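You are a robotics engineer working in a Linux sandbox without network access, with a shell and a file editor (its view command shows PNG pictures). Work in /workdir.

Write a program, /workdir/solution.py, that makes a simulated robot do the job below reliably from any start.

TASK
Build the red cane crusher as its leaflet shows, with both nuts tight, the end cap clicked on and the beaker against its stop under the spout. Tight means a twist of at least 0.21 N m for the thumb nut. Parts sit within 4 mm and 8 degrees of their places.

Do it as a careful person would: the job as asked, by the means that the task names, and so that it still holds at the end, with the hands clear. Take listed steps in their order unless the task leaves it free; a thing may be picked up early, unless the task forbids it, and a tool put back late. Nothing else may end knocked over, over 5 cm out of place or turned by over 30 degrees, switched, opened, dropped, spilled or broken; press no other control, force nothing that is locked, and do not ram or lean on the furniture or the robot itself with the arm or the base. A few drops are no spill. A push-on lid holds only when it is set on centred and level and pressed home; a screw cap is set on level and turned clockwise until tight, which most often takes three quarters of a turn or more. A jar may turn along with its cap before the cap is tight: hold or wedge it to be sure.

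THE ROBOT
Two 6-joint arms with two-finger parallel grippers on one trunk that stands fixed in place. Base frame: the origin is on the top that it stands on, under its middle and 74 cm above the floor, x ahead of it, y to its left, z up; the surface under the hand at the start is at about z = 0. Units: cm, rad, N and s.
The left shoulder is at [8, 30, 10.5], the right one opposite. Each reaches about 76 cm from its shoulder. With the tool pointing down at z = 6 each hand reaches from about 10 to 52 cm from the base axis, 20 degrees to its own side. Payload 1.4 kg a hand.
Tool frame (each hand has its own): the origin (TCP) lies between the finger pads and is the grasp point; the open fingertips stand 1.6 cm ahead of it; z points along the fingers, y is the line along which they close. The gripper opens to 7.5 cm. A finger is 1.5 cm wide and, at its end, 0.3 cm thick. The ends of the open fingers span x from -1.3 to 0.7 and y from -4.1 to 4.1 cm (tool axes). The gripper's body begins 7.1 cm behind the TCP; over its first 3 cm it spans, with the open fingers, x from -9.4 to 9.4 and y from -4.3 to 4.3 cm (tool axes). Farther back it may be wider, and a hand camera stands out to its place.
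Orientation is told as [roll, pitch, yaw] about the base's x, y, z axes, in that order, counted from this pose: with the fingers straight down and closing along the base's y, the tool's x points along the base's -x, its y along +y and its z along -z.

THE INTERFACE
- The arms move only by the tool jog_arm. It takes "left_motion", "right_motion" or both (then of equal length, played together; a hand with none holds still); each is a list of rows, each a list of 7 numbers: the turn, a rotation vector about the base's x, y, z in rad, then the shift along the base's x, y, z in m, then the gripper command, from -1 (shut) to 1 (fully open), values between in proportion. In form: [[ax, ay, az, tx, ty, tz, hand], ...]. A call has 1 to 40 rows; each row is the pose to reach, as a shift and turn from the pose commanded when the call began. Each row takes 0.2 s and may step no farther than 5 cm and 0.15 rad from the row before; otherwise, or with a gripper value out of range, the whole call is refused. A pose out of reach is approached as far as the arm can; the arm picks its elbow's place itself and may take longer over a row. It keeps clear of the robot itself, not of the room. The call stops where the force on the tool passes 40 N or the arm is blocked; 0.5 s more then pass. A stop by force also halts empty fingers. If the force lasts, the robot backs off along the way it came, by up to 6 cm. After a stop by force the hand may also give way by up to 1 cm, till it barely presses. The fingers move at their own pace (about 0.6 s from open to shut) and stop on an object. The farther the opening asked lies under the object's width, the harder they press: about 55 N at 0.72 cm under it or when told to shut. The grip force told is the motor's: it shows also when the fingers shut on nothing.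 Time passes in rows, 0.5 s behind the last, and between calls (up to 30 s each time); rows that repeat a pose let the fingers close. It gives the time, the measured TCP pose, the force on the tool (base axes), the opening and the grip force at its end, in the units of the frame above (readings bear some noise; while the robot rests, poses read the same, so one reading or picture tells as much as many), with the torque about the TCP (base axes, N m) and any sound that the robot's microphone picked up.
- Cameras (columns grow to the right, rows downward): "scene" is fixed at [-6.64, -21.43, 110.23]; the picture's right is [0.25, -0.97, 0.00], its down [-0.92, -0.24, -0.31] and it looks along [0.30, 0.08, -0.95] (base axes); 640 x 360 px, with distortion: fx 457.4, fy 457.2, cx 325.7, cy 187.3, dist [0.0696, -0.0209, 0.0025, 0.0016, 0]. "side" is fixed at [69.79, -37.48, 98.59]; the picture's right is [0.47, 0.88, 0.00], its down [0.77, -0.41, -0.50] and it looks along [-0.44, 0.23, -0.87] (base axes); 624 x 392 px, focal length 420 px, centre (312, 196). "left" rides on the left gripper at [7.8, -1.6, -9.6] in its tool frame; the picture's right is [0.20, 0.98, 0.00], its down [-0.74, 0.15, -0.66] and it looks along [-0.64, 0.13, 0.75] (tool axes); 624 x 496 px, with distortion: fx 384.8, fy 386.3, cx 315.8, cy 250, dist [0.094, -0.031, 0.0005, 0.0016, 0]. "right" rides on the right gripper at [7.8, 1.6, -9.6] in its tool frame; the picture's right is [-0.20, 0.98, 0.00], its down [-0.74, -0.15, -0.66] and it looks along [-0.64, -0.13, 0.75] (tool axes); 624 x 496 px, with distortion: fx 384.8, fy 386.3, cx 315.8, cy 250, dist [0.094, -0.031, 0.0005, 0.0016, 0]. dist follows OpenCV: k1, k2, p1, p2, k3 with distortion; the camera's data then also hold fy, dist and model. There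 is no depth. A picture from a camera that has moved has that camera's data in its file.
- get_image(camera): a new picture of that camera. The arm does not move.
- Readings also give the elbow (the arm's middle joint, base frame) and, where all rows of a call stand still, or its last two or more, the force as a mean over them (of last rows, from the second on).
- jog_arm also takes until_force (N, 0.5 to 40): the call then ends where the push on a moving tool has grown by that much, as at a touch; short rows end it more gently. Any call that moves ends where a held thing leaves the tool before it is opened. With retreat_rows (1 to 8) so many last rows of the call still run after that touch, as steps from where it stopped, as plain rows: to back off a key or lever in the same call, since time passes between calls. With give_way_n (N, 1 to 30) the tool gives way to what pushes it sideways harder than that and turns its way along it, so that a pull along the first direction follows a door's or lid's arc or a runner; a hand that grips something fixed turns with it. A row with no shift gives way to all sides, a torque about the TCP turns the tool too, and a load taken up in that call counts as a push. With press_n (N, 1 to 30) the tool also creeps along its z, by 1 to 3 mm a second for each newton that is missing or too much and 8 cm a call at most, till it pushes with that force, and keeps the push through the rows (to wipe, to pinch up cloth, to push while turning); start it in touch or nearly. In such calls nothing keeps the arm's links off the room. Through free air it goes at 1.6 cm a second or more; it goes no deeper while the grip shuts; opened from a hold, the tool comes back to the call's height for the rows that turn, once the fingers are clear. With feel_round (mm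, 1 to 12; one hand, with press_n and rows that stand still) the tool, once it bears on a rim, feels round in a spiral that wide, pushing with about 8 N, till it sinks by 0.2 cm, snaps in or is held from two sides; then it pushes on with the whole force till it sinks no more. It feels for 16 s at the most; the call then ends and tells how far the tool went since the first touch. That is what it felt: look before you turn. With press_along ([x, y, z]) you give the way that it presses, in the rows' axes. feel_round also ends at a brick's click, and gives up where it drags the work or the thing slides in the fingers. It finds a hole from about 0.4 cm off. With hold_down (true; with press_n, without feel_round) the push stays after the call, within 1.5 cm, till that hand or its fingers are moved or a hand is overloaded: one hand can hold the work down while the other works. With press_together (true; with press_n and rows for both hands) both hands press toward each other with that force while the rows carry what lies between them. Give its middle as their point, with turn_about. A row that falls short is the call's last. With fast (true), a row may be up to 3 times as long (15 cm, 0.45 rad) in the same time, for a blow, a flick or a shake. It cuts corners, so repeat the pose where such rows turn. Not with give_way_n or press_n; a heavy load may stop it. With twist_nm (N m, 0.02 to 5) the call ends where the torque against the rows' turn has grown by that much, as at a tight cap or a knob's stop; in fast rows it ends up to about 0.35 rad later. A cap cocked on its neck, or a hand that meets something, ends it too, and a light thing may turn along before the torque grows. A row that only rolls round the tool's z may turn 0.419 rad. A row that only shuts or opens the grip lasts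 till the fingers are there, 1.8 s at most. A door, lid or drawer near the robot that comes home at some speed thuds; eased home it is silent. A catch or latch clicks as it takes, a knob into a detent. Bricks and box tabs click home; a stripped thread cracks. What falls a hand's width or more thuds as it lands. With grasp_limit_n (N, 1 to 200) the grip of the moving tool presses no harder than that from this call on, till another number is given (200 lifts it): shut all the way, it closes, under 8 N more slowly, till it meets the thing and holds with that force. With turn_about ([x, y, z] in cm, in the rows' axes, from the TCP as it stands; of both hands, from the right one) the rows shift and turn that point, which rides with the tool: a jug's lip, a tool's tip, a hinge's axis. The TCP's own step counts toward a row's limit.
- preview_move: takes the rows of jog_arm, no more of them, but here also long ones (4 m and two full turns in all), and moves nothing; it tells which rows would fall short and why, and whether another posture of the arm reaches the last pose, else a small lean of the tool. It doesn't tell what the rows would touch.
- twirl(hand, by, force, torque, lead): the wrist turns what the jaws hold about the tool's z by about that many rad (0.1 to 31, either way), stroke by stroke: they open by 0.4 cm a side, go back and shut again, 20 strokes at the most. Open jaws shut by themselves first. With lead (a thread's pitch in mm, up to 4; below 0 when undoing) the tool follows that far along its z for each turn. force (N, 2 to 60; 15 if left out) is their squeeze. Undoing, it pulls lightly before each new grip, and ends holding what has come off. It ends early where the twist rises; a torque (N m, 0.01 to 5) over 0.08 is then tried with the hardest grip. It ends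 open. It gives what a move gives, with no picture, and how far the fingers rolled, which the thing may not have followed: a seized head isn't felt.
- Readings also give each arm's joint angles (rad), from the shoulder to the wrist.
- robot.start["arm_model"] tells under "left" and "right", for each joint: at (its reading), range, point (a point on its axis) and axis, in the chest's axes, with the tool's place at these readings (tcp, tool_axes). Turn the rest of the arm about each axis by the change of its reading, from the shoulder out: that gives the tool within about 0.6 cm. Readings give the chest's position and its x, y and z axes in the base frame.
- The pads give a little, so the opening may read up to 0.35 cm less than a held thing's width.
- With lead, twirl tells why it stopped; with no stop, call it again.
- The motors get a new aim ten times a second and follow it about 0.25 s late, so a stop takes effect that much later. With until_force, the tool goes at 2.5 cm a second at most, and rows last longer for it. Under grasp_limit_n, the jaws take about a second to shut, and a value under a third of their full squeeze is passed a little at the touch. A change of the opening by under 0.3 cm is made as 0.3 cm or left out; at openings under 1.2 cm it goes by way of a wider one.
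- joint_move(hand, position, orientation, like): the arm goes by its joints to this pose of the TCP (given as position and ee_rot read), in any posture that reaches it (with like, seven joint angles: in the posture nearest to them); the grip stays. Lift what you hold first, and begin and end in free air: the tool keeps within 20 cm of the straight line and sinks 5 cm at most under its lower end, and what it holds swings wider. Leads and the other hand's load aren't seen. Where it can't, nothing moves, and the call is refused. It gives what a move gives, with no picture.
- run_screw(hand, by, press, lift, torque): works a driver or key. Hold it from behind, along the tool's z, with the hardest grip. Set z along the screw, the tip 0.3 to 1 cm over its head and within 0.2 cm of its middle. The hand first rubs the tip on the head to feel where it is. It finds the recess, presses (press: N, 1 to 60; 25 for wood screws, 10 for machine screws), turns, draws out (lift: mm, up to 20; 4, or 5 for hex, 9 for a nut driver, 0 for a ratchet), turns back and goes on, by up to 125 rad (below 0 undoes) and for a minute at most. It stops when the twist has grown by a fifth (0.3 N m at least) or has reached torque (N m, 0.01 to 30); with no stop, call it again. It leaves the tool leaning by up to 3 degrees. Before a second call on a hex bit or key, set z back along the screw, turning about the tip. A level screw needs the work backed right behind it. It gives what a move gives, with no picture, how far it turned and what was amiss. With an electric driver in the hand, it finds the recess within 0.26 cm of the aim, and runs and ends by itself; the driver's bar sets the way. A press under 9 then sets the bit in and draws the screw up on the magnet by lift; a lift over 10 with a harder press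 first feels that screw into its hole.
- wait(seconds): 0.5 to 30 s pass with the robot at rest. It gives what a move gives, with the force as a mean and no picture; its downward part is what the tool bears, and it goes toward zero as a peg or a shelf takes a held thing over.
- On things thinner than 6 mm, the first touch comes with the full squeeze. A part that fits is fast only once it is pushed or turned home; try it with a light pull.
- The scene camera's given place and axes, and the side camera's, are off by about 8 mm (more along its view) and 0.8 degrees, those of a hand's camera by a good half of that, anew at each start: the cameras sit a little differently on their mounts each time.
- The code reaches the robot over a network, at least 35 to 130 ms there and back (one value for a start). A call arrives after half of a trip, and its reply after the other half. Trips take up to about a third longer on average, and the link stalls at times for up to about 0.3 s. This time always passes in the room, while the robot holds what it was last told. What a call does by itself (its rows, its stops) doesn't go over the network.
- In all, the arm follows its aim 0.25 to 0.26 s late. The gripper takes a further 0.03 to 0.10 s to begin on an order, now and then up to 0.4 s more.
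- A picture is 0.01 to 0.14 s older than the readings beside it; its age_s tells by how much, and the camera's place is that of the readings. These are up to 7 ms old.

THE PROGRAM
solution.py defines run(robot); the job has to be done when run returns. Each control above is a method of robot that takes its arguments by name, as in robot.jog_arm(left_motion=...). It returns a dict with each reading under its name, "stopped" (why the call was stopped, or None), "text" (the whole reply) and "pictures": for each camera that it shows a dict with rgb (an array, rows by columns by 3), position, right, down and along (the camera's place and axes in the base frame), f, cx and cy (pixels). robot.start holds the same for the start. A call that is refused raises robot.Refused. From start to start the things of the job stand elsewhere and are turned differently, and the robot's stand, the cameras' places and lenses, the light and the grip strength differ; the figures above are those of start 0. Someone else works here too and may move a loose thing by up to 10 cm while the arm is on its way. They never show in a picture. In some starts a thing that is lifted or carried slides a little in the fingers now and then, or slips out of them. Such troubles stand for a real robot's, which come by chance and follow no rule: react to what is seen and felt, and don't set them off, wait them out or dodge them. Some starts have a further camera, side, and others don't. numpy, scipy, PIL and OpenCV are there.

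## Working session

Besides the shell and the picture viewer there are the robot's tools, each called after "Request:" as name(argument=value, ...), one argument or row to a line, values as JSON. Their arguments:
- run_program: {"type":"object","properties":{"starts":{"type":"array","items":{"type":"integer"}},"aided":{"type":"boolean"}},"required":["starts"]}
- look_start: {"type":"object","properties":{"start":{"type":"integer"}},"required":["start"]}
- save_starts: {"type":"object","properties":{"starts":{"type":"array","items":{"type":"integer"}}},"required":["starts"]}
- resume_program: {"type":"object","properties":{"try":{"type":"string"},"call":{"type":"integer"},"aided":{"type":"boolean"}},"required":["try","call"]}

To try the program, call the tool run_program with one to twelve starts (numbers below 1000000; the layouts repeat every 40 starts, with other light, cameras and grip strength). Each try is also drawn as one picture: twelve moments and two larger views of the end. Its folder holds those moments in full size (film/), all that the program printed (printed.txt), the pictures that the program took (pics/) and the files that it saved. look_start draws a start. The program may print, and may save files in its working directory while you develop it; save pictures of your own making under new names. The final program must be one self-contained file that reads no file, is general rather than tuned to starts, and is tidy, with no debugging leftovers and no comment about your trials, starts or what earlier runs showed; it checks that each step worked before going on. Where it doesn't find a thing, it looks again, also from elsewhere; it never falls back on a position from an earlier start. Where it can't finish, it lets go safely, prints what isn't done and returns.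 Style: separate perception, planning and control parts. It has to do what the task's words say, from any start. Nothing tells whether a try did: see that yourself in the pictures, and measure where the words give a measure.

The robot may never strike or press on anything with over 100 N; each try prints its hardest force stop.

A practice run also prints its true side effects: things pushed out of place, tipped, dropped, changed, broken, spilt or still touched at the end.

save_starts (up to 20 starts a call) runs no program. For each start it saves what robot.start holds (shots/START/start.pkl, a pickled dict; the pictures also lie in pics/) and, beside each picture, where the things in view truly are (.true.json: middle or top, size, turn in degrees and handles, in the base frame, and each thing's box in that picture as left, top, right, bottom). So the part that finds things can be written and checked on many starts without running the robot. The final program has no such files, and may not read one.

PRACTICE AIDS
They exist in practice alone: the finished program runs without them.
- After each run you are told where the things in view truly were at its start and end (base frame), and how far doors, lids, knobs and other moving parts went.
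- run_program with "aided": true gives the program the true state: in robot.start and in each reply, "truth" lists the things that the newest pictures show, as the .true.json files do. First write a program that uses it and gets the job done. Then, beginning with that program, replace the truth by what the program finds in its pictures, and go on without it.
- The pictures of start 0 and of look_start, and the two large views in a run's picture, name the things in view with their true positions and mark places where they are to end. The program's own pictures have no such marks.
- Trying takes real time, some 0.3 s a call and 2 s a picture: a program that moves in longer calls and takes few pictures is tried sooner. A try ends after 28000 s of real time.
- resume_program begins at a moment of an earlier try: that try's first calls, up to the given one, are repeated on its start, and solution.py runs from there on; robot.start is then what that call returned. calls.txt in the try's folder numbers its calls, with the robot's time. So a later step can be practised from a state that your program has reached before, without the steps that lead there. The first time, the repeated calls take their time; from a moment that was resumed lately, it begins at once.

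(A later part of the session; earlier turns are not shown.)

```bash
cd /workdir && python3 - <<'E'
import pickle,numpy as np,re
np.set_printoptions(precision=2,suppress=True)
O=pickle.load(open('runs/035_start12/prev.pkl','rb'))
for h,d,g,b,z,n,t in O:
    if b>-3.9: print(h[0],d,'%.2f %.2f'%(g,b),z,n,t[28:150].replace('\n','|'))
E
```

```text
l 0.4 0.34 -2.77 [ 0.22  0.67 -0.71] 23 row 22, 23 (row 22: the arm would meet the robot's body; short by 2.4 cm and 0.07 rad; no clear posture reaches the last p
l 0.4 0.23 -2.94 [ 0.19  0.58 -0.79] 23 row 22, 23 (row 22: the arm would meet the robot's body; short by 2.0 cm and 0.052 rad; no clear posture reaches the last 
l 0.4 -0.02 -3.14 [ 0.15  0.48 -0.87] 23 row 22, 23 (row 22: the arm would meet the robot's body; short by 1.4 cm and 0.035 rad; no clear posture reaches the last 
l 0.4 0.34 -3.41 [ 0.15 -0.69 -0.71] 23 row 22, 23 (row 22: the arm would meet the robot's body; short by 2.5 cm and 0.07 rad; no clear posture reaches the last p
l 0.4 0.23 -3.54 [ 0.13 -0.6  -0.79] 23 row 22, 23 (row 22: the arm would meet the robot's body; short by 2.7 cm and 0.07 rad; no clear posture reaches the last p
l 0.4 -0.02 -3.61 [ 0.1  -0.49 -0.87] 23 row 22, 23 (row 22: the arm would meet the robot's body; short by 2.8 cm and 0.07 rad; no clear posture reaches the last p
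l 0.4 -0.20 -3.78 [ 0.07  0.11 -0.99] 23 row 21, 22, 23 (row 21: the arm would meet the robot's body; short by 1.0 cm and 0.017 rad; no clear posture reaches the l
l 0.4 0.11 -3.85 [ 0.14  0.22 -0.97] 23 row 21, 22, 23 (row 21: the arm would meet the robot's body; short by 1.1 cm and 0.017 rad; no clear posture reaches the l
l 1.25 -0.16 -1.71 [ 0.14  0.78 -0.61] 23 row 22, 23 (row 22: the arm would meet the robot's body; short by 0.5 cm and 0.017 rad; no clear posture reaches the last 
l 1.25 -0.10 -1.86 [ 0.13  0.7  -0.71] 23 row 23 (row 23: the arm would meet the robot's body; short by 1.8 cm and 0.0 rad; no clear posture reaches the last pose f
l 1.25 -0.16 -2.06 [ 0.11  0.6  -0.79] 23 row 22, 23 (row 22: the arm would meet the robot's body; short by 0.4 cm and 0.017 rad; no clear posture reaches the last 
l 1.25 -0.16 -2.29 [ 0.06 -0.79 -0.61] 23 row 22, 23 (row 22: the arm would meet the robot's body; short by 0.8 cm and 0.017 rad; no clear posture reaches the last 
l 1.25 0.46 -2.35 [ 0.24  0.75 -0.61] 23 row 22, 23 (row 22: the arm would meet the robot's body; short by 2.3 cm and 0.07 rad; no clear posture reaches the last p
l 1.25 -0.10 -2.47 [ 0.06 -0.7  -0.71] 23 row 22, 23 (row 22: the arm would meet the robot's body; short by 1.2 cm and 0.035 rad; no clear posture reaches the last 
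l 1.25 0.25 -2.52 [ 0.22  0.67 -0.71] 23 row 22, 23 (row 22: the arm would meet the robot's body; short by 1.8 cm and 0.052 rad; no clear posture reaches the last 
l 1.25 -0.16 -2.65 [ 0.05 -0.61 -0.79] 23 row 22, 23 (row 22: the arm would meet the robot's body; short by 1.5 cm and 0.035 rad; no clear posture reaches the last 
l 1.25 0.02 -2.69 [ 0.19  0.58 -0.79] 23 row 22, 23 (row 22: the arm would meet the robot's body; short by 1.1 cm and 0.035 rad; no clear posture reaches the last 
l 1.25 0.46 -3.04 [ 0.17 -0.78 -0.61] 23 row 22, 23 (row 22: the arm would meet the robot's body; short by 2.0 cm and 0.052 rad; no clear posture reaches the last 
l 1.25 0.66 -3.10 [ 0.34  0.72 -0.61] 23 row 21, 22, 23 (row 21: the arm would meet the robot's body; short by 1.6 cm and 0.035 rad; no clear posture reaches the l
l 1.25 0.25 -3.15 [ 0.15 -0.69 -0.71] 23 row 22, 23 (row 22: the arm would meet the robot's body; short by 2.3 cm and 0.052 rad; no clear posture reaches the last 
l 1.25 0.49 -3.21 [ 0.3   0.64 -0.71] 23 row 21, 22, 23 (row 21: the arm would meet the robot's body; short by 1.1 cm and 0.035 rad; no clear posture reaches the l
l 1.25 0.02 -3.23 [ 0.13 -0.6  -0.79] 23 row 22, 23 (row 22: the arm would meet the robot's body; short by 2.4 cm and 0.07 rad; no clear posture reaches the last p
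l 1.25 0.33 -3.27 [ 0.26  0.55 -0.79] 23 row 22, 23 (row 22: the arm would meet the robot's body; short by 1.9 cm and 0.052 rad; no clear posture reaches the last 
l 1.25 -0.08 -3.27 [ 0.16  0.35 -0.92] 23 row 22, 23 (row 22: the arm would meet the robot's body; short by 1.8 cm and 0.052 rad; no clear posture reaches the last 
l 1.25 0.14 -3.29 [ 0.21  0.45 -0.87] 23 row 22, 23 (row 22: the arm would meet the robot's body; short by 1.9 cm and 0.052 rad; no clear posture reaches the last 
l 1.25 -0.14 -3.39 [ 0.07  0.11 -0.99] 23 row 21, 22, 23 (row 21: the arm would meet the robot's body; short by 0.4 cm and 0.0 rad; no clear posture reaches the las
l 1.25 -0.12 -3.41 [ 0.46 -0.39 -0.79] 23 row 21, 22, 23 (row 21: the arm would meet the robot's body; short by 0.6 cm and 0.017 rad; no clear posture reaches the l
l 1.25 -0.09 -3.41 [ 0.41 -0.45 -0.79] 23 row 21, 22, 23 (row 21: the arm would meet the robot's body; short by 0.5 cm and 0.017 rad; no clear posture reaches the l
l 1.25 -0.14 -3.41 [ 0.39  0.46 -0.79] 23 row 22, 23 (row 22: the arm would meet the robot's body; short by 3.1 cm and 0.07 rad; no clear posture reaches the last p
l 1.25 -0.14 -3.41 [ 0.35 -0.5  -0.79] 23 row 21, 22, 23 (row 21: the arm would meet the robot's body; short by 1.1 cm and 0.017 rad; no clear posture reaches the l
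l 1.25 -0.09 -3.41 [ 0.45  0.41 -0.79] 23 row 22, 23 (row 22: the arm would meet the robot's body; short by 3.0 cm and 0.07 rad; no clear posture reaches the last p
l 1.25 -0.12 -3.41 [ 0.5   0.35 -0.79] 23 row 22, 23 (row 22: the arm would meet the robot's body; short by 2.5 cm and 0.07 rad; no clear posture reaches the last p
l 1.25 -0.00 -3.41 [ 0.54  0.28 -0.79] 23 row 22, 23 (row 22: the arm would meet the robot's body; short by 1.8 cm and 0.052 rad; no clear posture reaches the last 
l 1.25 0.07 -3.65 [ 0.14  0.22 -0.97] 23 row 21, 22, 23 (row 21: the arm would meet the robot's body; short by 0.3 cm and 0.0 rad; no clear posture reaches the las
l 1.25 -0.19 -3.71 [ 0.13 -0.36 -0.92] 23 row 21, 22, 23 (row 21: the arm would meet the robot's body; short by 0.3 cm and 0.0 rad; no clear posture reaches the las
l 1.25 0.49 -3.74 [ 0.24 -0.67 -0.71] 23 row 21, 22, 23 (row 21: the arm would meet the robot's body; short by 0.9 cm and 0.017 rad; no clear posture reaches the l
l 1.25 0.14 -3.75 [ 0.17 -0.47 -0.87] 23 row 21, 22, 23 (row 21: the arm would meet the robot's body; short by 0.6 cm and 0.017 rad; no clear posture reaches the l
l 1.25 0.27 -3.76 [ 0.21  0.32 -0.92] 23 row 21, 22, 23 (row 21: the arm would meet the robot's body; short by 0.3 cm and 0.0 rad; no clear posture reaches the las
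```

```bash
cd /workdir && grep -n "^class \|^def " src/f_find.py | head -40; awk '/^class Part/,/^def grounded/' src/f_find.py | head -130
```

```text
8:def ramp(values, low, high):
12:def disc(radius):
16:class Chart:
38:def wood_hues(pictures):
49:def tints_of(picture, wood):
67:def cover(kind, wood, at, picture, reach=0, step=2):
85:def overview(pictures, wood, chart, levels, screens=(), asides=0.0):
104:def find_rectangle(chart, values, half, angles, xs, ys, band=2.0):
120:def find_tray(pictures):
131:def find_base(pictures):
151:class Part:
178:class Scene:
244:def grounded(scene, kind, at):
254:def best_views(pictures, point, size, count, screens):
267:def find_card(points, y):
279:def find_fixtures(scene, pictures, points):
327:def guesses(scene, kind, spot, upright):
349:def polish(shape, at, pictures, screens, bonus):
360:class Match:
367:def judge(scene, kind, at, views, screens, cov):
374:def identify(scene, pictures, spot, kinds, upright):
395:def sign_maps(scene, pictures, chart, on_crusher):
423:def by_a_foot(point):
428:def spots_in(scene, pictures, xs, ys, on_crusher=False):
443:def kinds_at(scene, sign, spot):
450:def has_room(scene, part):
461:def accept(scene, match, fit, evidence):
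472:def find_plain_parts(scene, pictures, xs, ys, on_crusher=False):
class Part:
    kind: Kind
    frame: Frame
    seat: Seat = None

    def solids(self):
        return [solid.moved(self.frame.world()) for solid in self.kind.shape.rough]

    def screens(self):
        """Its solids that surely hide what lies behind them."""
        at = self.frame.world()
        return [solid.moved(at) for solid in self.kind.shape.fine if solid.half.max() > 0.5 and solid.half.min() > 0.2]

    def middle(self):
        return carry(self.frame.world(), self.kind.shape.middle)

    def sit(self, seat, base, spread=1.0):
        """Makes the part ride in a seat of the base, turned about its axis as it is."""
        at = seat.at(yaw_of(inverse(base.frame.at) @ self.frame.world()))
        cov = doubt(np.array([2 * spread, 2 * spread, 3]) * DEG, np.array([0.15, 0.15, 0.3]) * spread)
        self.frame, self.seat = Frame(at, cov, base.frame), seat

    def loosen(self, at):
        self.frame, self.seat = Frame(at, doubt(3 * DEG, 0.2)), None


@dataclass(eq=False)
class Scene:
    """What stands on the table. `boards` and `stands` hold shapes with their frames."""
    base: Part = None
    wood: tuple = None
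    boards: list = field(default_factory=list)
    stands: list = field(default_factory=list)
    clutter: list = field(default_factory=list)
    parts: list = field(default_factory=list)

    def things(self, without):
        return [part for part in [self.base] + self.parts if part and part not in without]

    def fixtures(self):
        return self.clutter + [s.moved(frame.at) for shape, frame in self.boards + self.stands for s in shape.rough]

    def solids(self, without=()):
        return self.fixtures() + [s for part in self.things(without) for s in part.solids()]

    def screens(self, without=()):
        """The solids that surely hide what lies behind them."""
        return ([s.moved(frame.at) for shape, frame in self.stands for s in shape.rough[:1] + shape.rough[2:]]
                + [s.moved(frame.at) for shape, frame in self.boards for s in [TILE_CORE] + shape.fine[1:]]
                + [s for part in self.things(without) for s in part.screens()])

    def fitted(self, seat):
        return next((part for part in self.parts if part.seat is seat), None)

    def loose(self, kind):
        return [part for part in self.parts if part.kind is kind and not part.seat]

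    def missing(self):
        return [kind for kind, count in COUNTS.items() if sum(part.kind is kind for part in self.parts) < count]

    def walls(self):
        """The tall solids that stay where they are."""
        return [solid for solid in self.solids(self.parts) + TRUNK[:-1] if solid.at[2, 3] + solid.half[2] > 3.2]

    def is_open(self, point, in_nook):
        """Whether a point lies clear of the walls and before the leaflets, or else in the nook behind one."""
        for _, frame in self.stands:
            x, y, _ = carry(inverse(frame.at), point)
            if abs(y) < 22 and (x > 0 if abs(yaw_of(frame.at)) < 1 else x < (9 if in_nook else SHEET_DEPTH + 0.8)):
                return False
        return min(solid.distance(point) for solid in self.walls()) > 0.5

    def floors(self, below):
        """The boxes, lower than a height, on whose tops parts may lie."""
        boxes = [solid.moved(frame.at) for shape, frame in self.boards for solid in shape.rough if not solid.round]
        boxes += [shape.rough[1].moved(frame.at) for shape, frame in self.stands] + self.base.solids()[:3:2]
        boxes += [part.solids()[0] for part in self.parts if part.kind is PLATE]
        return [box for box in boxes if box.at[2, 3] + box.half[2] < below]

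    def ground(self, points, below=2.5):
        """The heights of the surfaces under points."""
        heights = np.zeros(np.shape(points)[:-1])
        for box in self.floors(below):
            over = np.all(np.abs(carry(inverse(box.at), points)[..., :2]) < box.half[:2], -1)
            heights = np.maximum(heights, over * (box.at[2, 3] + box.half[2]))
        return heights

    def levels(self, point, within, below=2.5):
        """The heights of the surfaces near a point."""
        around = heading(np.arange(24) * np.pi / 12) * np.linspace(0, within, 5)[:, None, None]
        return np.unique(self.ground(point + around.reshape(-1, 3), below).round(2))


def grounded(scene, kind, at):
```

```bash
cd /workdir && cat > tmp/q34.py <<'E'
exec(open('dev/fake.py').read().split("if __name__")[0])
for s in (12,11):
  W=fake(s)
  for seat in SEATS[:19]: force(W,seat)
  seat=SEATS[19];part=W.scene.loose(BEAKER)[0]
  at=W.scene.base.frame.at@pose(seat.place);sh=way_in(W.scene,seat);solids=W.scene.solids([part])
  for hand in HANDS:
    space=Space(W.arms[hand],hand_balls(hand,1.2),solids)
    az,lean,flip=lattice(np.arange(24)*15*DEG,np.arange(-75,76,7.5)*DEG,[0,np.pi]).T
    T=at@spin(az)@pose((0,2.45,4.0))@spin(flip)@pose(axes=rot_about(Y,-lean)@TOOL_DOWN)@pose((-.15,0,-1.1))
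    q=np.array([space.arm.joints_for(shifted(T,x)) for x in sh]);ok=space.arm.room(q).min(0)>.018
    g=np.min([space.clearance(p[ok],1.5,SLOPE) for p in q],0);g0=np.min([space.clearance(p[ok],1.5) for p in q],0)
    for k in np.argsort(-g)[:6]: print(s,hand,'gap %.2f %.2f az %.0f lean %.0f'%(g[k],g0[k],az[ok][k]/DEG,lean[ok][k]/DEG),T[ok][k][:3,2],T[ok][k][:3,0],'room %.2f'%space.arm.room(q[:,ok][:,k]).min())
E
python3 tmp/q34.py
```

```text
12 left gap -0.00 -0.00 az 345 lean -30 [ 0.15  0.48 -0.87] [0.27 0.82 0.5 ] room 0.23
12 left gap -0.28 -0.02 az 345 lean -38 [ 0.19  0.58 -0.79] [0.24 0.75 0.61] room 0.22
12 left gap -0.46 -0.24 az 15 lean -38 [ 0.13 -0.6  -0.79] [ 0.17 -0.78  0.61] room 0.23
12 left gap -0.48 -0.22 az 345 lean -45 [ 0.22  0.67 -0.71] [0.22 0.67 0.71] room 0.21
12 left gap -0.49 -0.27 az 345 lean -22 [ 0.12  0.36 -0.92] [0.28 0.88 0.38] room 0.24
12 left gap -0.52 -0.29 az 15 lean -30 [ 0.1  -0.49 -0.87] [ 0.18 -0.85  0.5 ] room 0.23
12 right gap -0.58 -0.37 az 345 lean 68 [ 0.28  0.88 -0.38] [-0.12 -0.36 -0.92] room 0.61
12 right gap -0.87 -0.79 az 210 lean 52 [-0.36  0.71 -0.61] [ 0.28 -0.54 -0.79] room 0.67
12 right gap -1.00 -0.77 az 330 lean 68 [ 0.5   0.78 -0.38] [-0.21 -0.32 -0.92] room 0.52
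12 right gap -1.08 -1.08 az 195 lean 68 [-0.19  0.9  -0.38] [ 0.08 -0.37 -0.92] room 0.67
12 right gap -1.09 -0.74 az 345 lean 60 [ 0.27  0.82 -0.5 ] [-0.15 -0.48 -0.87] room 0.61
12 right gap -1.10 -0.89 az 330 lean 52 [ 0.43  0.67 -0.61] [-0.33 -0.51 -0.79] room 0.56
11 left gap 1.50 1.50 az 195 lean 15 [ 0.05 -0.25 -0.97] [-0.18  0.95 -0.26] room 0.60
11 left gap 1.50 1.50 az 195 lean 7 [ 0.03 -0.13 -0.99] [-0.19  0.97 -0.13] room 0.46
11 left gap 1.50 1.50 az 195 lean 0 [ 0.  0. -1.] [-0.19  0.98 -0.  ] room 0.27
11 left gap 1.50 1.50 az 195 lean -7 [-0.02  0.13 -0.99] [-0.19  0.97  0.13] room 0.07
11 left gap 1.50 1.50 az 165 lean 15 [-0.08 -0.24 -0.97] [ 0.32  0.91 -0.26] room 0.61
11 left gap 1.50 1.50 az 150 lean 22 [-0.21 -0.32 -0.92] [ 0.52  0.77 -0.38] room 0.67
11 right gap 1.50 1.50 az 180 lean 22 [ 0.03  0.38 -0.92] [-0.07 -0.92 -0.38] room 0.70
11 right gap 1.50 1.50 az 180 lean 15 [ 0.02  0.26 -0.97] [-0.07 -0.96 -0.26] room 0.64
11 right gap 1.50 1.50 az 195 lean 15 [-0.05  0.25 -0.97] [ 0.18 -0.95 -0.26] room 0.61
11 right gap 1.50 1.50 az 195 lean 30 [-0.09  0.49 -0.87] [ 0.16 -0.85 -0.5 ] room 0.60
11 right gap 1.50 1.50 az 195 lean 22 [-0.07  0.38 -0.92] [ 0.18 -0.91 -0.38] room 0.71
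11 right gap 1.50 1.50 az 210 lean 22 [-0.17  0.34 -0.92] [ 0.4  -0.83 -0.38] room 0.63
```

```bash
cd /workdir && python3 - <<'E'
exec(open('/workdir/dev/sub.py').read())
sub('l_build','''        """The first leg towards a seat. If there is none, one of the parts for it is to be looked at afresh, and the
        arms may come nearer to the robot's body, from which the robot itself keeps them."""''','''        """The first leg towards a seat. If there is none, one of the parts for it is to be looked at afresh; if that
        does not help, the arms may come nearer to the robot's body, from which the robot itself keeps them."""''')
sub('l_build','max(arm.shy[BODY] - 0.6, -1.2)','max(arm.shy[BODY] - 0.6 * (self.misses > 1), -1.2)')
E
./mk.sh tmp/e5.py; cp -r src bak/src_ctx15c
```

```text
(no output)
```

Request:
run_program(
  starts=[46,47,48,49,50,51,53,54],
  aided=true,
)

```text
start 46: the program ran to its end; ended at 2465 s after 1241 calls; force stops 3, the hardest at 52 N; side effects: none; picture: runs/036_start46/film.png
truly, at the start (base frame, cm): crusher base middle [27.7, 21.9, 9.3], turned 159.0 degrees; juice beaker middle [30.2, 40.2, 3.6], turned 98.0 degrees; brass bush middle [35.8, 71.2, 0.9], turned 134.0 degrees; brass bush middle [20.6, 70.0, 0.9], turned -118.0 degrees; brass bush middle [17.7, 46.4, 2.1], turned 156.0 degrees; brass bush middle [17.2, 61.0, 2.1], turned -100.0 degrees; brass bush middle [18.3, 56.0, 2.1], turned -141.0 degrees; brass bush middle [21.0, 40.6, 2.1], turned 42.0 degrees; long roll middle [34.2, 57.4, 8.4], turned 112.0 degrees; short roll middle [28.3, 67.2, 5.7], turned -22.0 degrees; short roll middle [40.8, 61.7, 6.9], turned 137.0 degrees; spacer sleeve middle [32.3, -12.6, 5.4], turned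 -92.0 degrees; spacer sleeve middle [32.1, -18.4, 5.4], turned -92.0 degrees; top plate middle [40.0, -7.7, 2.6], turned -92.0 degrees; gear middle [26.4, 2.3, 2.2], turned -92.0 degrees; gear middle [25.0, -11.4, 2.2], turned 104.0 degrees
truly, at the end (base frame, cm): crusher base middle [27.7, 21.9, 9.3], turned 159.0 degrees; juice beaker middle [29.7, 27.1, 4.2], turned -84.0 degrees; brass bush middle [30.1, 19.2, 16.9], turned -180.0 degrees; brass bush middle [24.3, 21.5, 16.9], turned -110.0 degrees; brass bush middle [24.2, 21.5, 9.1], turned 40.0 degrees; brass bush middle [26.0, 17.4, 16.9], turned 129.0 degrees; brass bush middle [30.0, 19.2, 9.1], turned 152.0 degrees; brass bush middle [26.0, 17.3, 9.1], turned -60.0 degrees; long roll middle [26.0, 17.4, 15.6], turned -96.0 degrees; short roll middle [30.1, 19.2, 14.1], turned -80.0 degrees; short roll middle [24.3, 21.6, 14.1], turned 30.0 degrees; spacer sleeve middle [18.9, 21.9, 12.1], turned -74.0 degrees; spacer sleeve middle [34.3, 16.0, 12.1], turned -99.0 degrees; top plate middle [26.6, 18.8, 16.7], turned 159.0 degrees; gear middle [26.0, 17.4, 18.8], turned -92.0 degrees; gear middle [24.2, 21.6, 18.8], turned 155.0 degrees
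20 done  | 7 troubles, 349 pics, real 4079 cpu 243 sim 2465

start 47: the program ran to its end; ended at 2053 s after 1024 calls; force stops 0; side effects: none; picture: runs/036_start47/film.png
truly, at the start (base frame, cm): crusher base middle [27.0, -15.6, 9.3], turned 174.0 degrees; juice beaker middle [34.4, 0.1, 3.6], turned 130.0 degrees; brass bush middle [29.9, 24.7, 2.1], turned -65.0 degrees; brass bush middle [15.0, 13.1, 0.9], turned -99.0 degrees; brass bush middle [18.4, 24.6, 2.1], turned 127.0 degrees; brass bush middle [40.4, -1.4, 2.1], turned 179.0 degrees; brass bush middle [34.5, 19.9, 2.1], turned 137.0 degrees; brass bush middle [16.2, 2.8, 2.1], turned 10.0 degrees; long roll middle [36.5, 8.3, 8.4], turned 72.0 degrees; short roll middle [29.2, 10.4, 6.9], turned 17.0 degrees; short roll middle [44.4, 33.7, 2.2], turned 175.0 degrees; spacer sleeve middle [34.4, -51.0, 5.4], turned -92.0 degrees; spacer sleeve middle [34.2, -56.8, 5.4], turned -92.0 degrees; top plate middle [42.0, -46.1, 2.6], turned -92.0 degrees; gear middle [28.5, -33.5, 2.2], turned 179.0 degrees; gear middle [27.9, -48.8, 2.2], turned -174.0 degrees
truly, at the end (base frame, cm): crusher base middle [27.0, -15.6, 9.3], turned 174.0 degrees; juice beaker middle [27.7, -10.0, 4.2], turned 113.0 degrees; brass bush middle [29.9, -17.5, 16.9], turned -105.0 degrees; brass bush middle [29.9, -17.5, 9.1], turned 52.0 degrees; brass bush middle [23.8, -16.8, 16.9], turned 102.0 degrees; brass bush middle [26.5, -20.4, 9.1], turned 173.0 degrees; brass bush middle [26.5, -20.4, 16.9], turned 94.0 degrees; brass bush middle [23.7, -16.8, 9.1], turned -31.0 degrees; long roll middle [26.5, -20.4, 15.6], turned 34.0 degrees; short roll middle [23.8, -16.8, 14.1],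 turned -16.0 degrees; short roll middle [29.9, -17.6, 14.1], turned -30.0 degrees; spacer sleeve middle [34.9, -19.6, 12.1], turned -44.0 degrees; spacer sleeve middle [18.6, -17.9, 12.1], turned -28.0 degrees; top plate middle [26.7, -18.8, 16.7], turned 174.0 degrees; gear middle [26.5, -20.4, 18.8], turned 156.0 degrees; gear middle [23.7, -16.9, 18.8], turned -64.0 degrees
20 done  | 2 troubles, 260 pics, real 3562 cpu 191 sim 2053

start 48: the program did not end by itself; ended at 729 s after 334 calls; force stops 0; side effects: crush plate is still touched; picture: runs/036_start48/film.png
truly, at the start (base frame, cm): crusher base middle [29.3, -6.4, 9.3], turned -88.0 degrees; juice beaker middle [28.6, 10.5, 3.6], turned 77.0 degrees; brass bush middle [26.6, 22.6, 2.1], turned -179.0 degrees; brass bush middle [38.7, 38.4, 0.9], turned -158.0 degrees; brass bush middle [44.0, 11.1, 2.1], turned -106.0 degrees; brass bush middle [44.0, 17.9, 2.1], turned -101.0 degrees; brass bush middle [20.4, 13.2, 2.1], turned -42.0 degrees; brass bush middle [17.9, 19.5, 2.1], turned -150.0 degrees; long roll middle [35.1, 25.2, 8.4], turned -139.0 degrees; short roll middle [32.8, 33.3, 6.9], turned -111.0 degrees; short roll middle [33.7, 7.4, 2.2], turned -90.0 degrees; spacer sleeve middle [33.5, -42.7, 5.4], turned -90.0 degrees; spacer sleeve middle [33.5, -48.5, 5.4], turned -90.0 degrees; top plate middle [41.0, -37.5, 2.6], turned -90.0 degrees; gear middle [21.5, -22.3, 1.8], turned -180.0 degrees; gear middle [27.0, -36.5, 2.2], turned -90.0 degrees
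truly, at the end (base frame, cm): crusher base middle [29.3, -6.4, 9.3], turned -88.0 degrees; juice beaker middle [28.6, 10.5, 3.6], turned 77.0 degrees; brass bush middle [26.6, 22.7, 2.1], turned -179.0 degrees; brass bush middle [38.7, 38.4, 0.9], turned -158.0 degrees; brass bush middle [44.0, 18.0, 2.1], turned -101.0 degrees; brass bush middle [34.1, -6.2, 9.1], turned -105.0 degrees; brass bush middle [30.8, -3.3, 9.1], turned -131.0 degrees; long roll middle [34.1, -6.2, 15.6], turned 168.0 degrees; short roll middle [31.0, -9.5, 14.1], turned 161.0 degrees; short roll middle [30.9, -3.3, 14.1], turned 117.0 degrees; spacer sleeve middle [32.8, -14.5, 12.2], turned -16.0 degrees; spacer sleeve middle [32.3, 1.9, 12.2], turned -141.0 degrees; top plate middle [32.5, -6.4, 23.8], turned -88.0 degrees; gear middle [21.5, -22.3, 1.8], turned -180.0 degrees; gear middle [27.0, -36.5, 2.2], turned -90.0 degrees; gear middle [27.0, -45.0, 2.2], turned -90.0 degrees

start 49: the program ran to its end; ended at 2103 s after 1048 calls; force stops 0; side effects: none; picture: runs/036_start49/film.png
truly, at the start (base frame, cm): crusher base middle [28.8, 22.6, 9.3], turned 152.0 degrees; juice beaker middle [26.1, 45.2, 3.6], turned -87.0 degrees; brass bush middle [17.7, 67.8, 2.1], turned 28.0 degrees; brass bush middle [36.8, 36.8, 0.9], turned -111.0 degrees; brass bush middle [21.6, 59.3, 2.1], turned 177.0 degrees; brass bush middle [17.3, 60.3, 2.1], turned 141.0 degrees; brass bush middle [25.2, 65.2, 2.1], turned -61.0 degrees; brass bush middle [31.5, 41.8, 2.1], turned 85.0 degrees; long roll middle [30.9, 64.0, 8.4], turned -169.0 degrees; short roll middle [42.3, 67.9, 6.9], turned -131.0 degrees; short roll middle [8.1, 43.6, 2.1], turned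 92.0 degrees; spacer sleeve middle [33.5, -12.7, 5.4], turned -90.0 degrees; spacer sleeve middle [33.5, -18.5, 5.4], turned -90.0 degrees; top plate middle [41.0, -7.5, 2.6], turned -90.0 degrees; gear middle [25.2, 1.0, 2.2], turned -170.0 degrees; gear middle [27.1, -14.9, 2.2], turned -3.0 degrees
truly, at the end (base frame, cm): crusher base middle [28.8, 22.6, 9.3], turned 152.0 degrees; juice beaker middle [31.5, 27.6, 4.2], turned 98.0 degrees; brass bush middle [25.3, 22.6, 16.9], turned -80.0 degrees; brass bush middle [30.9, 19.7, 16.9], turned 66.0 degrees; brass bush middle [25.4, 22.6, 9.1], turned 93.0 degrees; brass bush middle [30.8, 19.7, 9.1], turned 70.0 degrees; brass bush middle [26.6, 18.2, 16.9], turned -126.0 degrees; brass bush middle [26.6, 18.3, 9.1], turned 37.0 degrees; long roll middle [26.6, 18.3, 15.6], turned -131.0 degrees; short roll middle [25.3, 22.6, 14.1], turned -154.0 degrees; short roll middle [30.9, 19.7, 14.1], turned -121.0 degrees; spacer sleeve middle [20.1, 23.5, 12.1], turned -77.0 degrees; spacer sleeve middle [34.6, 16.0, 12.1], turned -86.0 degrees; top plate middle [27.4, 19.8, 16.7], turned 152.0 degrees; gear middle [26.7, 18.2, 18.8], turned 174.0 degrees; gear middle [30.8, 19.8, 18.8], turned 32.0 degrees
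20 done  | 4 troubles, 263 pics, real 3785 cpu 211 sim 2103

start 50: the program ran to its end; ended at 2038 s after 1024 calls; force stops 0; side effects: none; picture: runs/036_start50/film.png
truly, at the start (base frame, cm): crusher base middle [21.8, 10.6, 9.3], turned 166.0 degrees; juice beaker middle [30.2, 31.3, 3.6], turned -67.0 degrees; brass bush middle [25.2, 53.8, 2.1], turned -147.0 degrees; brass bush middle [33.4, 52.5, 2.1], turned -169.0 degrees; brass bush middle [45.6, 62.1, 0.9], turned 64.0 degrees; brass bush middle [19.3, 40.7, 2.1], turned 93.0 degrees; brass bush middle [18.7, 51.7, 2.1], turned -169.0 degrees; brass bush middle [33.7, 45.5, 2.1], turned -98.0 degrees; long roll middle [38.0, 29.3, 7.2], turned -66.0 degrees; short roll middle [21.8, 46.3, 6.9], turned -62.0 degrees; short roll middle [33.7, 39.7, 6.9], turned -159.0 degrees; spacer sleeve middle [30.7, -22.3, 5.4], turned -93.0 degrees; spacer sleeve middle [30.5, -28.1, 5.4], turned -93.0 degrees; top plate middle [38.5, -17.4, 2.6], turned -93.0 degrees; gear middle [24.9, -7.3, 2.2], turned -93.0 degrees; gear middle [24.6, -19.2, 2.2], turned 154.0 degrees
truly, at the end (base frame, cm): crusher base middle [21.8, 10.6, 9.3], turned 166.0 degrees; juice beaker middle [23.1, 16.0, 4.2], turned -115.0 degrees; brass bush middle [18.4, 9.8, 16.9], turned 119.0 degrees; brass bush middle [24.4, 8.3, 16.9], turned -73.0 degrees; brass bush middle [20.6, 5.9, 9.1], turned 102.0 degrees; brass bush middle [24.4, 8.3, 9.1], turned 93.0 degrees; long roll middle [20.6, 5.9, 15.6], turned 118.0 degrees; short roll middle [24.4, 8.3, 14.1], turned 180.0 degrees; short roll middle [18.4, 9.8, 14.1], turned 112.0 degrees; spacer sleeve middle [29.0, 5.6, 12.1], turned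 0.0 degrees; spacer sleeve middle [13.1, 9.5, 12.1], turned 23.0 degrees; top plate middle [21.0, 7.5, 16.7], turned 166.0 degrees; gear middle [20.6, 5.8, 18.8], turned -25.0 degrees; gear middle [18.3, 9.8, 18.8], turned 160.0 degrees; gear middle [24.4, 8.3, 18.8], turned -14.0 degrees; crusher crank middle [16.2, 6.9, 22.9], turned 167.0 degrees
20 done  | 2 troubles, 271 pics, real 3604 cpu 190 sim 2038

start 51: the program ran to its end; ended at 2169 s after 1045 calls; force stops 0; side effects: none; picture: runs/036_start51/film.png
truly, at the start (base frame, cm): crusher base middle [22.1, -6.5, 9.3], turned -94.0 degrees; juice beaker middle [31.7, 14.8, 3.6], turned 2.0 degrees; brass bush middle [43.8, 22.7, 2.1], turned 44.0 degrees; brass bush middle [16.2, 36.9, 0.9], turned -16.0 degrees; brass bush middle [25.2, 26.7, 2.1], turned -162.0 degrees; brass bush middle [29.4, 35.8, 2.1], turned 59.0 degrees; brass bush middle [19.0, 20.5, 2.1], turned 149.0 degrees; brass bush middle [20.5, 15.4, 2.1], turned 151.0 degrees; long roll middle [35.0, 37.1, 7.2], turned 2.0 degrees; short roll middle [30.6, 22.7, 3.3], turned 89.0 degrees; short roll middle [31.8, 30.0, 6.9], turned -110.0 degrees; spacer sleeve middle [32.1, -41.2, 5.4], turned -85.0 degrees; spacer sleeve middle [32.6, -47.0, 5.4], turned -85.0 degrees; top plate middle [39.1, -35.4, 2.6], turned -85.0 degrees; gear middle [24.3, -27.2, 2.2], turned -85.0 degrees; gear middle [25.0, -35.7, 2.2], turned -85.0 degrees
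truly, at the end (base frame, cm): crusher base middle [22.1, -6.5, 9.3], turned -94.0 degrees; juice beaker middle [16.3, -6.2, 4.2], turned -17.0 degrees; brass bush middle [27.0, -6.9, 16.9], turned -22.0 degrees; brass bush middle [23.9, -3.6, 16.9], turned 84.0 degrees; brass bush middle [23.9, -3.5, 9.1], turned -168.0 degrees; brass bush middle [23.5, -9.8, 16.9], turned 43.0 degrees; brass bush middle [23.4, -9.7, 9.1], turned 97.0 degrees; brass bush middle [26.9, -6.8, 9.1], turned 85.0 degrees; long roll middle [27.0, -6.9, 15.6], turned -74.0 degrees; short roll middle [23.9, -3.5, 14.1], turned -165.0 degrees; short roll middle [23.5, -9.8, 14.1], turned -159.0 degrees; spacer sleeve middle [25.9, 1.4, 12.1], turned -14.0 degrees; spacer sleeve middle [24.7, -15.0, 12.1], turned 33.0 degrees; top plate middle [25.3, -6.8, 16.7], turned -94.0 degrees; gear middle [27.0, -6.9, 18.8], turned -106.0 degrees; gear middle [23.4, -9.8, 18.8], turned 21.0 degrees
20 done  | 5 troubles, 279 pics, real 4000 cpu 222 sim 2169

start 53: the program ran to its end; ended at 2142 s after 1056 calls; force stops 0; side effects: none; picture: runs/036_start53/film.png
truly, at the start (base frame, cm): crusher base middle [29.4, 12.7, 9.3], turned 127.0 degrees; juice beaker middle [25.3, 36.5, 3.6], turned 140.0 degrees; brass bush middle [36.9, 55.4, 2.1], turned -171.0 degrees; brass bush middle [43.2, 42.4, 2.1], turned -84.0 degrees; brass bush middle [17.9, 52.7, 2.1], turned -81.0 degrees; brass bush middle [32.4, 41.9, 2.1], turned 61.0 degrees; brass bush middle [20.3, 42.8, 2.1], turned -105.0 degrees; brass bush middle [13.3, 37.5, 0.9], turned 71.0 degrees; long roll middle [33.0, 33.7, 8.4], turned -79.0 degrees; short roll middle [42.2, 54.8, 6.9], turned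 5.0 degrees; short roll middle [30.5, 51.5, 6.9], turned -91.0 degrees; spacer sleeve middle [35.2, -23.7, 5.4], turned -90.0 degrees; spacer sleeve middle [35.3, -29.5, 5.4], turned -90.0 degrees; top plate middle [42.7, -18.5, 2.6], turned -90.0 degrees; gear middle [28.7, -9.0, 2.2], turned -90.0 degrees; gear middle [29.3, -22.0, 2.2], turned 95.0 degrees
truly, at the end (base frame, cm): crusher base middle [29.4, 12.7, 9.3], turned 127.0 degrees; juice beaker middle [34.0, 16.1, 4.2], turned 88.0 degrees; brass bush middle [26.3, 14.2, 16.9], turned 150.0 degrees; brass bush middle [30.1, 9.3, 9.1], turned 62.0 degrees; brass bush middle [25.7, 9.7, 16.9], turned -129.0 degrees; brass bush middle [25.7, 9.7, 9.1], turned -11.0 degrees; brass bush middle [26.3, 14.2, 9.1], turned 150.0 degrees; brass bush middle [30.1, 9.3, 16.9], turned 176.0 degrees; long roll middle [25.7, 9.7, 15.6], turned -144.0 degrees; short roll middle [30.1, 9.3, 14.1], turned -29.0 degrees; short roll middle [26.3, 14.2, 14.1], turned -158.0 degrees; spacer sleeve middle [31.9, 4.3, 12.1], turned -3.0 degrees; spacer sleeve middle [22.0, 17.3, 12.1], turned 15.0 degrees; top plate middle [26.9, 10.7, 16.7], turned 127.0 degrees; gear middle [25.7, 9.7, 18.8], turned -69.0 degrees; gear middle [26.4, 14.2, 18.8], turned 125.0 degrees
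20 done  | 4 troubles, 273 pics, real 3803 cpu 216 sim 2142

start 54: the program ran to its end; ended at 2410 s after 1115 calls; force stops 0; side effects: none; picture: runs/036_start54/film.png
truly, at the start (base frame, cm): crusher base middle [32.8, 3.4, 9.3], turned 88.0 degrees; juice beaker middle [27.7, 22.7, 3.6], turned -102.0 degrees; brass bush middle [15.2, 51.2, 0.9], turned -106.0 degrees; brass bush middle [17.6, 19.7, 2.1], turned 134.0 degrees; brass bush middle [33.2, 46.1, 2.1], turned 102.0 degrees; brass bush middle [34.4, 41.2, 2.1], turned 165.0 degrees; brass bush middle [21.9, 41.4, 2.1], turned -84.0 degrees; brass bush middle [25.8, 50.9, 0.9], turned 144.0 degrees; long roll middle [27.1, 34.7, 8.4], turned 10.0 degrees; short roll middle [18.2, 30.6, 6.9], turned 32.0 degrees; short roll middle [47.9, 31.1, 2.2], turned 163.0 degrees; spacer sleeve middle [33.5, -32.7, 5.4], turned -90.0 degrees; spacer sleeve middle [33.5, -38.5, 5.4], turned -90.0 degrees; top plate middle [41.0, -27.5, 2.6], turned -90.0 degrees; gear middle [22.7, -12.4, 1.8], turned -178.0 degrees; gear middle [27.3, -23.4, 2.2], turned -4.0 degrees
truly, at the end (base frame, cm): crusher base middle [32.8, 3.4, 9.3], turned 88.0 degrees; juice beaker middle [38.5, 3.1, 4.2], turned -140.0 degrees; brass bush middle [27.9, 3.6, 9.1], turned -149.0 degrees; brass bush middle [28.0, 3.7, 16.9], turned -40.0 degrees; brass bush middle [31.3, 6.6, 9.1], turned 108.0 degrees; brass bush middle [31.1, 0.4, 9.1], turned -108.0 degrees; brass bush middle [31.2, 6.5, 16.9], turned -66.0 degrees; long roll middle [28.0, 3.7, 15.6], turned 65.0 degrees; short roll middle [31.2, 6.6, 14.1], turned -60.0 degrees; short roll middle [31.1, 0.4, 14.1], turned -19.0 degrees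; spacer sleeve middle [29.3, -4.6, 12.1], turned -5.0 degrees; spacer sleeve middle [29.9, 11.8, 12.1], turned -138.0 degrees; top plate middle [29.5, 3.6, 16.7], turned 88.0 degrees; gear middle [28.0, 3.7, 18.8], turned 170.0 degrees; gear middle [31.3, 6.6, 18.8], turned -10.0 degrees; gear middle [31.1, 0.5, 18.8], turned -66.0 degrees
20 done  | 5 troubles, 293 pics, real 3902 cpu 331 sim 2410
```

```bash
cd /workdir; ./keep.sh 036; ls runs/036_start48 | head -50 | tr '\n' ' '; echo; cat runs/036_start48/printed.txt | tail; tail -12 runs/036_start48/log.txt | cut -c1-220; tail -4 runs/036_start48/calls.txt | cut -c1-250; ls -l --time-style=full-iso runs/036_start48/log.txt runs/036_start48/calls.txt runs/036_start48/meta.pkl runs/036_start48/film.png; free -m; dmesg 2>/dev/null | tail -5; cat /sys/fs/cgroup/memory.events /sys/fs/cgroup/memory.max /sys/fs/cgroup/memory.peak 2>/dev/null; uptime
```

```text
calls.txt ck_120_s00.pkl ck_142_s01.pkl ck_164_s02.pkl ck_186_s03.pkl ck_208_s04.pkl ck_229_s05.pkl ck_266_s06.pkl ck_294_s07.pkl ck_323_s08.pkl film film.png keep log.txt meta.pkl pics printed.txt scene.pkl solution.py v001_bus.jpg v002_bus.jpg v003_bus.jpg v004_bus.jpg v005_bus.jpg v006_bus.jpg v007_lon.jpg v008_lon.jpg v009_sho.jpg v010_sho.jpg v011_sho.jpg v012_sho.jpg v013_sho.jpg v014_sle.jpg v015_sle.jpg v016_sle.jpg v017_sle.jpg 
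slide -0.25 0.06 [ 0.04 -0.1   0.  ] [-1.9, -1.2, 10.5]
measure l 0.68/312 r 0.64/998 bias [ 0.22  0.1   0.05 -0.03 -0.    0.1 ] [-0.1   0.11  0.06  0.04 -0.02  0.01]
  v017
VERIFY sleeve 0.87 150.81 [0.   0.02 0.04] [-0.07  0.24] 146.13
== checkpoint 323 s08 t=697 cpu=131
real 1041
LEG 8 top plate right [ 40.84 -37.75   2.58] -30.0 (0, 0, 0.4) False None 4.33
sighted top plate [-0.21  0.05  0.08] 1.02
sighted top plate [0.09 0.19 0.03] 1.0
at grasp [ 0.04 -0.01  0.06]
closed top plate -0.02 57.5
hold 0.97 [ 0.31 -0.49 -0.2   0.    0.01 -0.03] 1
331 710.1 s get_image
332 717.5 s jog_arm
333 726.1 s jog_arm
334 728.6 s jog_arm
-rw-r--r-- 1 agent agent    6758 1970-01-01 00:00:00.000000000 +0000 runs/036_start48/calls.txt
-rw-r--r-- 1 agent agent 1486850 1970-01-01 00:00:00.000000000 +0000 runs/036_start48/film.png
-rw-r--r-- 1 agent agent    9975 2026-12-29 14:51:13.332701677 +0000 runs/036_start48/log.txt
-rw-r--r-- 1 agent agent  431586 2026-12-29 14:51:13.320701676 +0000 runs/036_start48/meta.pkl
               total        used        free      shared  buff/cache   available
Mem:            3984         347        3666          13         189        3637
Swap:              0           0           0
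 15:49:12 up 14:20,  0 users,  load average: 0.00, 0.05, 0.17
```

```bash
cd /workdir && ./tr.sh 036 900; grep -c TRACE runs/036_start*/log.txt
```

```text
-- 036_start46
 1 10: left arm stopped on its way (stopped in row 2 (left hand): force on tool passed its limit at 52 N (readings are from after stop); commanded pose is now measured one); 1 10: fingers did not get bush; 2 11: fingers did not get bush; 1 11: left arm stopped on its way (stopped in row 2 (left hand): force on tool passed its limit at 49 N (readings are from after stop); commanded pose is now measured one); 1 11: fingers did not get bush; 1 19: beaker is not where it was;

-- 036_start47
 1 8: top plate does not sit well; 1 15: gear is not where it was;

-- 036_start48

-- 036_start49
 2 5: left arm stopped on its way (left hand out of reach, approached as far as arm can); 1 5: short roll has shifted in fingers; 1 12: thumb nut is not where it was;

-- 036_start50
 1 1: bush is not where it was; 1 17: crank does not sit well;

-- 036_start51
 1 17: right hand cannot bring part there as it holds it; 1 19: beaker does not go in; 1 19: beaker has slipped from fingers; 1 19: beaker does not go in; 1 19: left hand cannot bring part there as it holds it;

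-- 036_start53
 1 10: bush is not where it was; 1 11: left arm stopped on its way (left hand out of reach, approached as far as arm can); 1 12: thumb nut has shifted in fingers; 1 16: right arm stopped on its way (stopped in row 8 (right hand): held thing left tool; commanded pose is now measured one);

-- 036_start54
 2 12: no place to set thumb nut down; 2 13: left arm stopped on its way (left hand out of reach, approached as far as arm can); 1 13: fingers did not get thumb nut;

runs/036_start46/log.txt:0
runs/036_start47/log.txt:0
runs/036_start48/log.txt:0
runs/036_start49/log.txt:0
runs/036_start50/log.txt:0
runs/036_start51/log.txt:0
runs/036_start53/log.txt:0
runs/036_start54/log.txt:0
```

View /workdir/runs/036_start48/film.png

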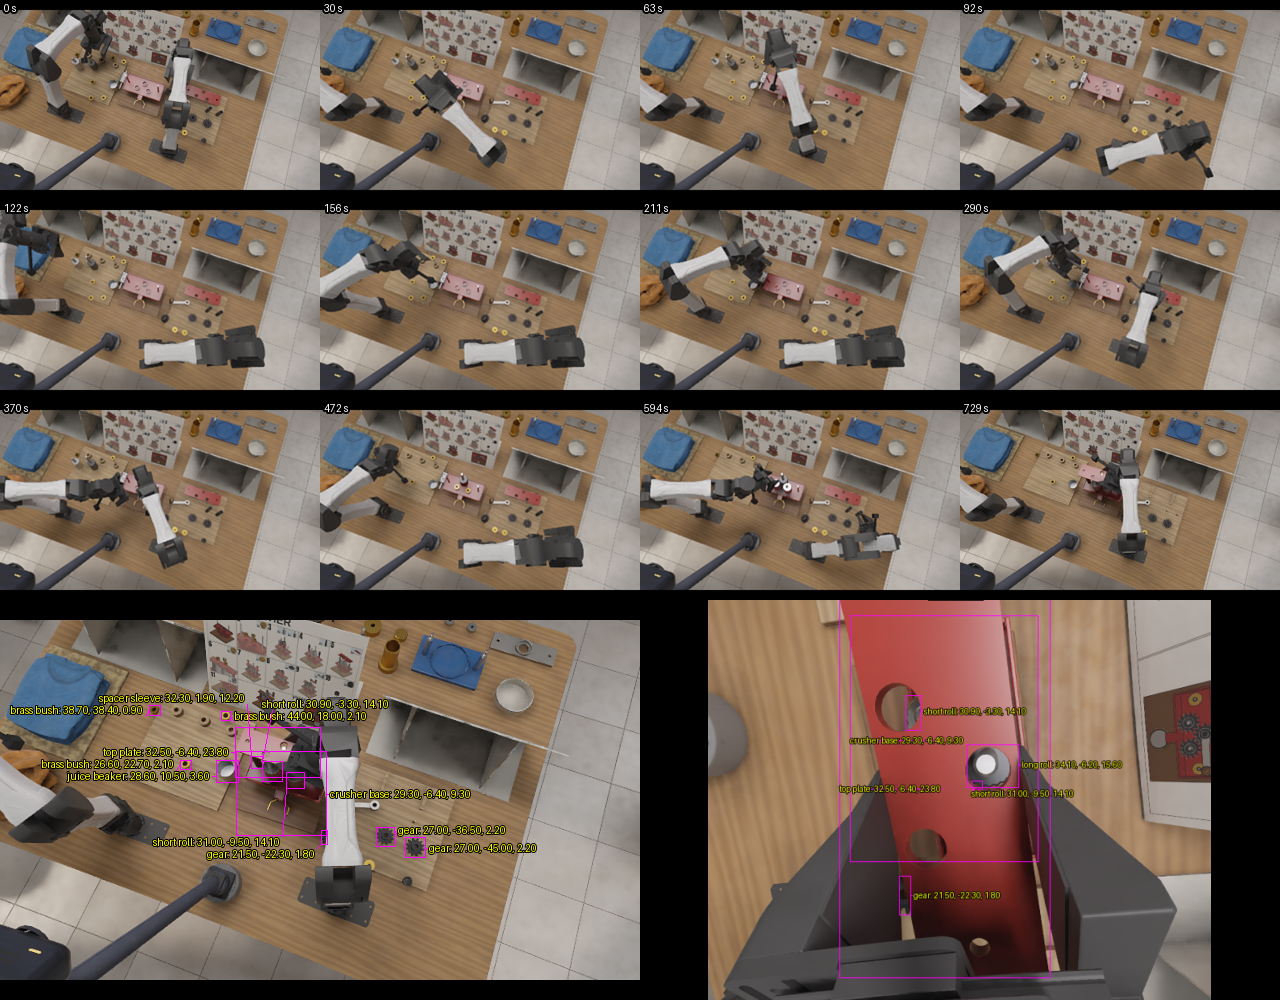

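```bash
cd /workdir && cat /sys/fs/cgroup/memory/process_api/*/memory.limit_in_bytes /sys/fs/cgroup/memory/process_api/memory.limit_in_bytes 2>/dev/null | head -3; sed -n '/^def meeting_pose/,/^def longest_stroke/p' src/h_plan.py; grep -n "lru_cache\|functools.cache" src/*.py; cat > tmp/q35.py <<'E'
exec(open('dev/fake.py').read().split("if __name__")[0])
import tracemalloc,resource,collections
PEAK=collections.defaultdict(float)
def wrap_(owner,name):
    f=owner[name] if isinstance(owner,dict) else getattr(owner,name)
    def g(*a,**k):
        tracemalloc.reset_peak();b=tracemalloc.get_traced_memory()[0]
        try: return f(*a,**k)
        finally: PEAK[name]=max(PEAK[name],(tracemalloc.get_traced_memory()[1]-b)/1e6)
    owner.__setitem__(name,g) if isinstance(owner,dict) else setattr(owner,name,g)
for n in ('side_views','meeting_pose','plan_leg','plan_views','best_pose','longest_stroke'): wrap_(globals(),n)
for n in ('path','low_way','way_out'): wrap_(Space,n)
print('rss0',resource.getrusage(0).ru_maxrss//1024);tracemalloc.start();trial(int(sys.argv[1]));print({k:round(v) for k,v in PEAK.items()},'held',tracemalloc.get_traced_memory()[0]//1e6,'rss',resource.getrusage(0).ru_maxrss//1024)
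E
python3 tmp/q35.py 6
```

```text
9223372036854771712
9223372036854771712
9223372036854771712
def meeting_pose(spaces, holds, rng):
    """A part's pose in free air in which both hands can take their holds on it, and draw back from them."""
    def rooms(poses):
        return np.min([space.arm.room(space.arm.joints_for(poses @ holds[hand])) for hand, space in spaces.items()], 0)

    poses = pose(rng.uniform((18, -28, 10), (42, 28, 38), (60000, 3)), Rotation.random(60000, rng).as_matrix())
    for _ in range(2):
        poses = poses[np.argsort(-rooms(poses))[:400]]
        poses = np.r_[poses, nudged(poses.repeat(8, 0), rng.normal(0, [0.12] * 3 + [2] * 3, (3200, 6)))]
    poses = rng.permutation(poses[rooms(poses) > 0.15])[:800]
    efforts, q = np.zeros(len(poses)), {}
    for hand, space in spaces.items():
        q[hand] = space.arm.joints_for(poses @ holds[hand])
        efforts += 2 * ramp(-space.clearance(q[hand]), -4, -1.5)
        efforts += sum(posture_efforts(space, poses @ holds[hand] @ pose(-back * Z), [0 * Z]) for back in (0, 5)) / 2
    left, right = (spaces[hand].arm for hand in HANDS)
    for k in np.argsort(efforts)[:40]:
        beside = right.balls(q["right"][k], hand_balls("right", FULL_OPENING))
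        if efforts[k] < 12 and Space(left, hand_balls("left", FULL_OPENING), [], beside).clearance(q["left"][k]) > 0.7:
            log("meeting", len(poses), efforts[k], poses[k][:3, 3], poses[k][:3, 2])
            return poses[k]
    raise Trouble("the hands find no place to meet")


def side_views(space, lens, worker, points, eye, screens, present, rng):
    """The postures from which an arm's camera best sees points, across the line of sight from another eye."""
    middle = points.mean(0)
    q = np.r_[[present], view_postures(space, middle[None], (14, 42), rng, 150)]
    merits = []
    for posture in q:
        picture = imagined(space, lens, posture, worker)
        near = points + 1.2 * unit(picture.eye() - points)
        seen = picture.shows(near, 50, 0.1)
        seen[seen] = unhidden(near[seen], picture.eye(), screens)
        ray = picture.eye() - middle
        across = norm(np.cross(unit(ray), unit(eye - middle))) * ramp(unit(ray)[2], -0.1, 0.3)
        merits.append(seen.mean() ** 2 * (0.2 + across) / max(norm(ray), 18))
    merits[0] *= 1.4 * (space.clearance(present)[0] > 1.5)
    log("side view", np.max(merits) * 18, int(np.argmax(merits)))
    return [q[k] for k in np.argsort(merits)[:-4:-1] if merits[k] > 0.002]


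def longest_stroke(space, at):
src/d_sight.py:96:    @functools.lru_cache(10)
src/d_sight.py:102:    @functools.lru_cache(10)
src/f_find.py:48:@functools.lru_cache(10)
src/h_path.py:115:        is_free = functools.cache(lambda a, b: self.line_is_free(q[a], q[b], margin))
src/h_plan.py:7:@functools.cache
src/h_plan.py:37:@functools.cache
rss0 90
6 legs 23 sim 842 cpu 113 carry 1240 high 592
{'plan_leg': 46, 'best_pose': 8, 'way_out': 457, 'low_way': 527, 'side_views': 964, 'path': 78, 'meeting_pose': 33, 'longest_stroke': 2, 'plan_views': 117} held 24.0 rss 1100
```

```bash
cd /workdir && python3 - <<'E'
exec(open('/workdir/dev/sub.py').read())
between('h_path','        upper_arm = points[:, upper]','        ahead = dot(','''        lower = large[large <= wrist[-1]]
        from_upper_arm = least_gaps(points[:, lower], radii[lower], points[:, upper], radii[upper]) - 1.4 - shy[BODY]
        from_other_arm = least_gaps(points[:, large], radii[large], *self.other_arm) - 2.8 - shy[OTHER_ARM]
        gap = np.min([gap, from_upper_arm, from_other_arm], 0)
''')
sub('h_path','''class Space:
''','''def least_gaps(middles, radii, others, sizes):
    """For each posture, the least gap between its balls and other balls; worked out in blocks, to spare memory."""
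    own, gaps = dot(middles, middles)[..., None], []
    for part in np.array_split(np.arange(len(sizes)), min(own.size * len(sizes) // 200000 + 1, len(sizes))):
        some = others[..., part, :]
        apart = own + dot(some, some)[..., None, :] - 2 * middles @ np.swapaxes(some, -1, -2)
        gaps.append((np.sqrt(np.maximum(apart, 0)) - radii[:, None] - sizes[part]).min((1, 2)))
    return np.min(gaps, 0)


class Space:
''')
E
python3 tmp/q35.py 6 & python3 dev/fake.py 6; wait
```

```text
6 legs 23 sim 842 cpu 85 carry 1240 high 592
rss0 90
6 legs 23 sim 842 cpu 118 carry 1240 high 592
{'plan_leg': 46, 'best_pose': 8, 'way_out': 76, 'low_way': 63, 'side_views': 16, 'path': 6, 'meeting_pose': 33, 'longest_stroke': 2, 'plan_views': 9} held 24.0 rss 194
```

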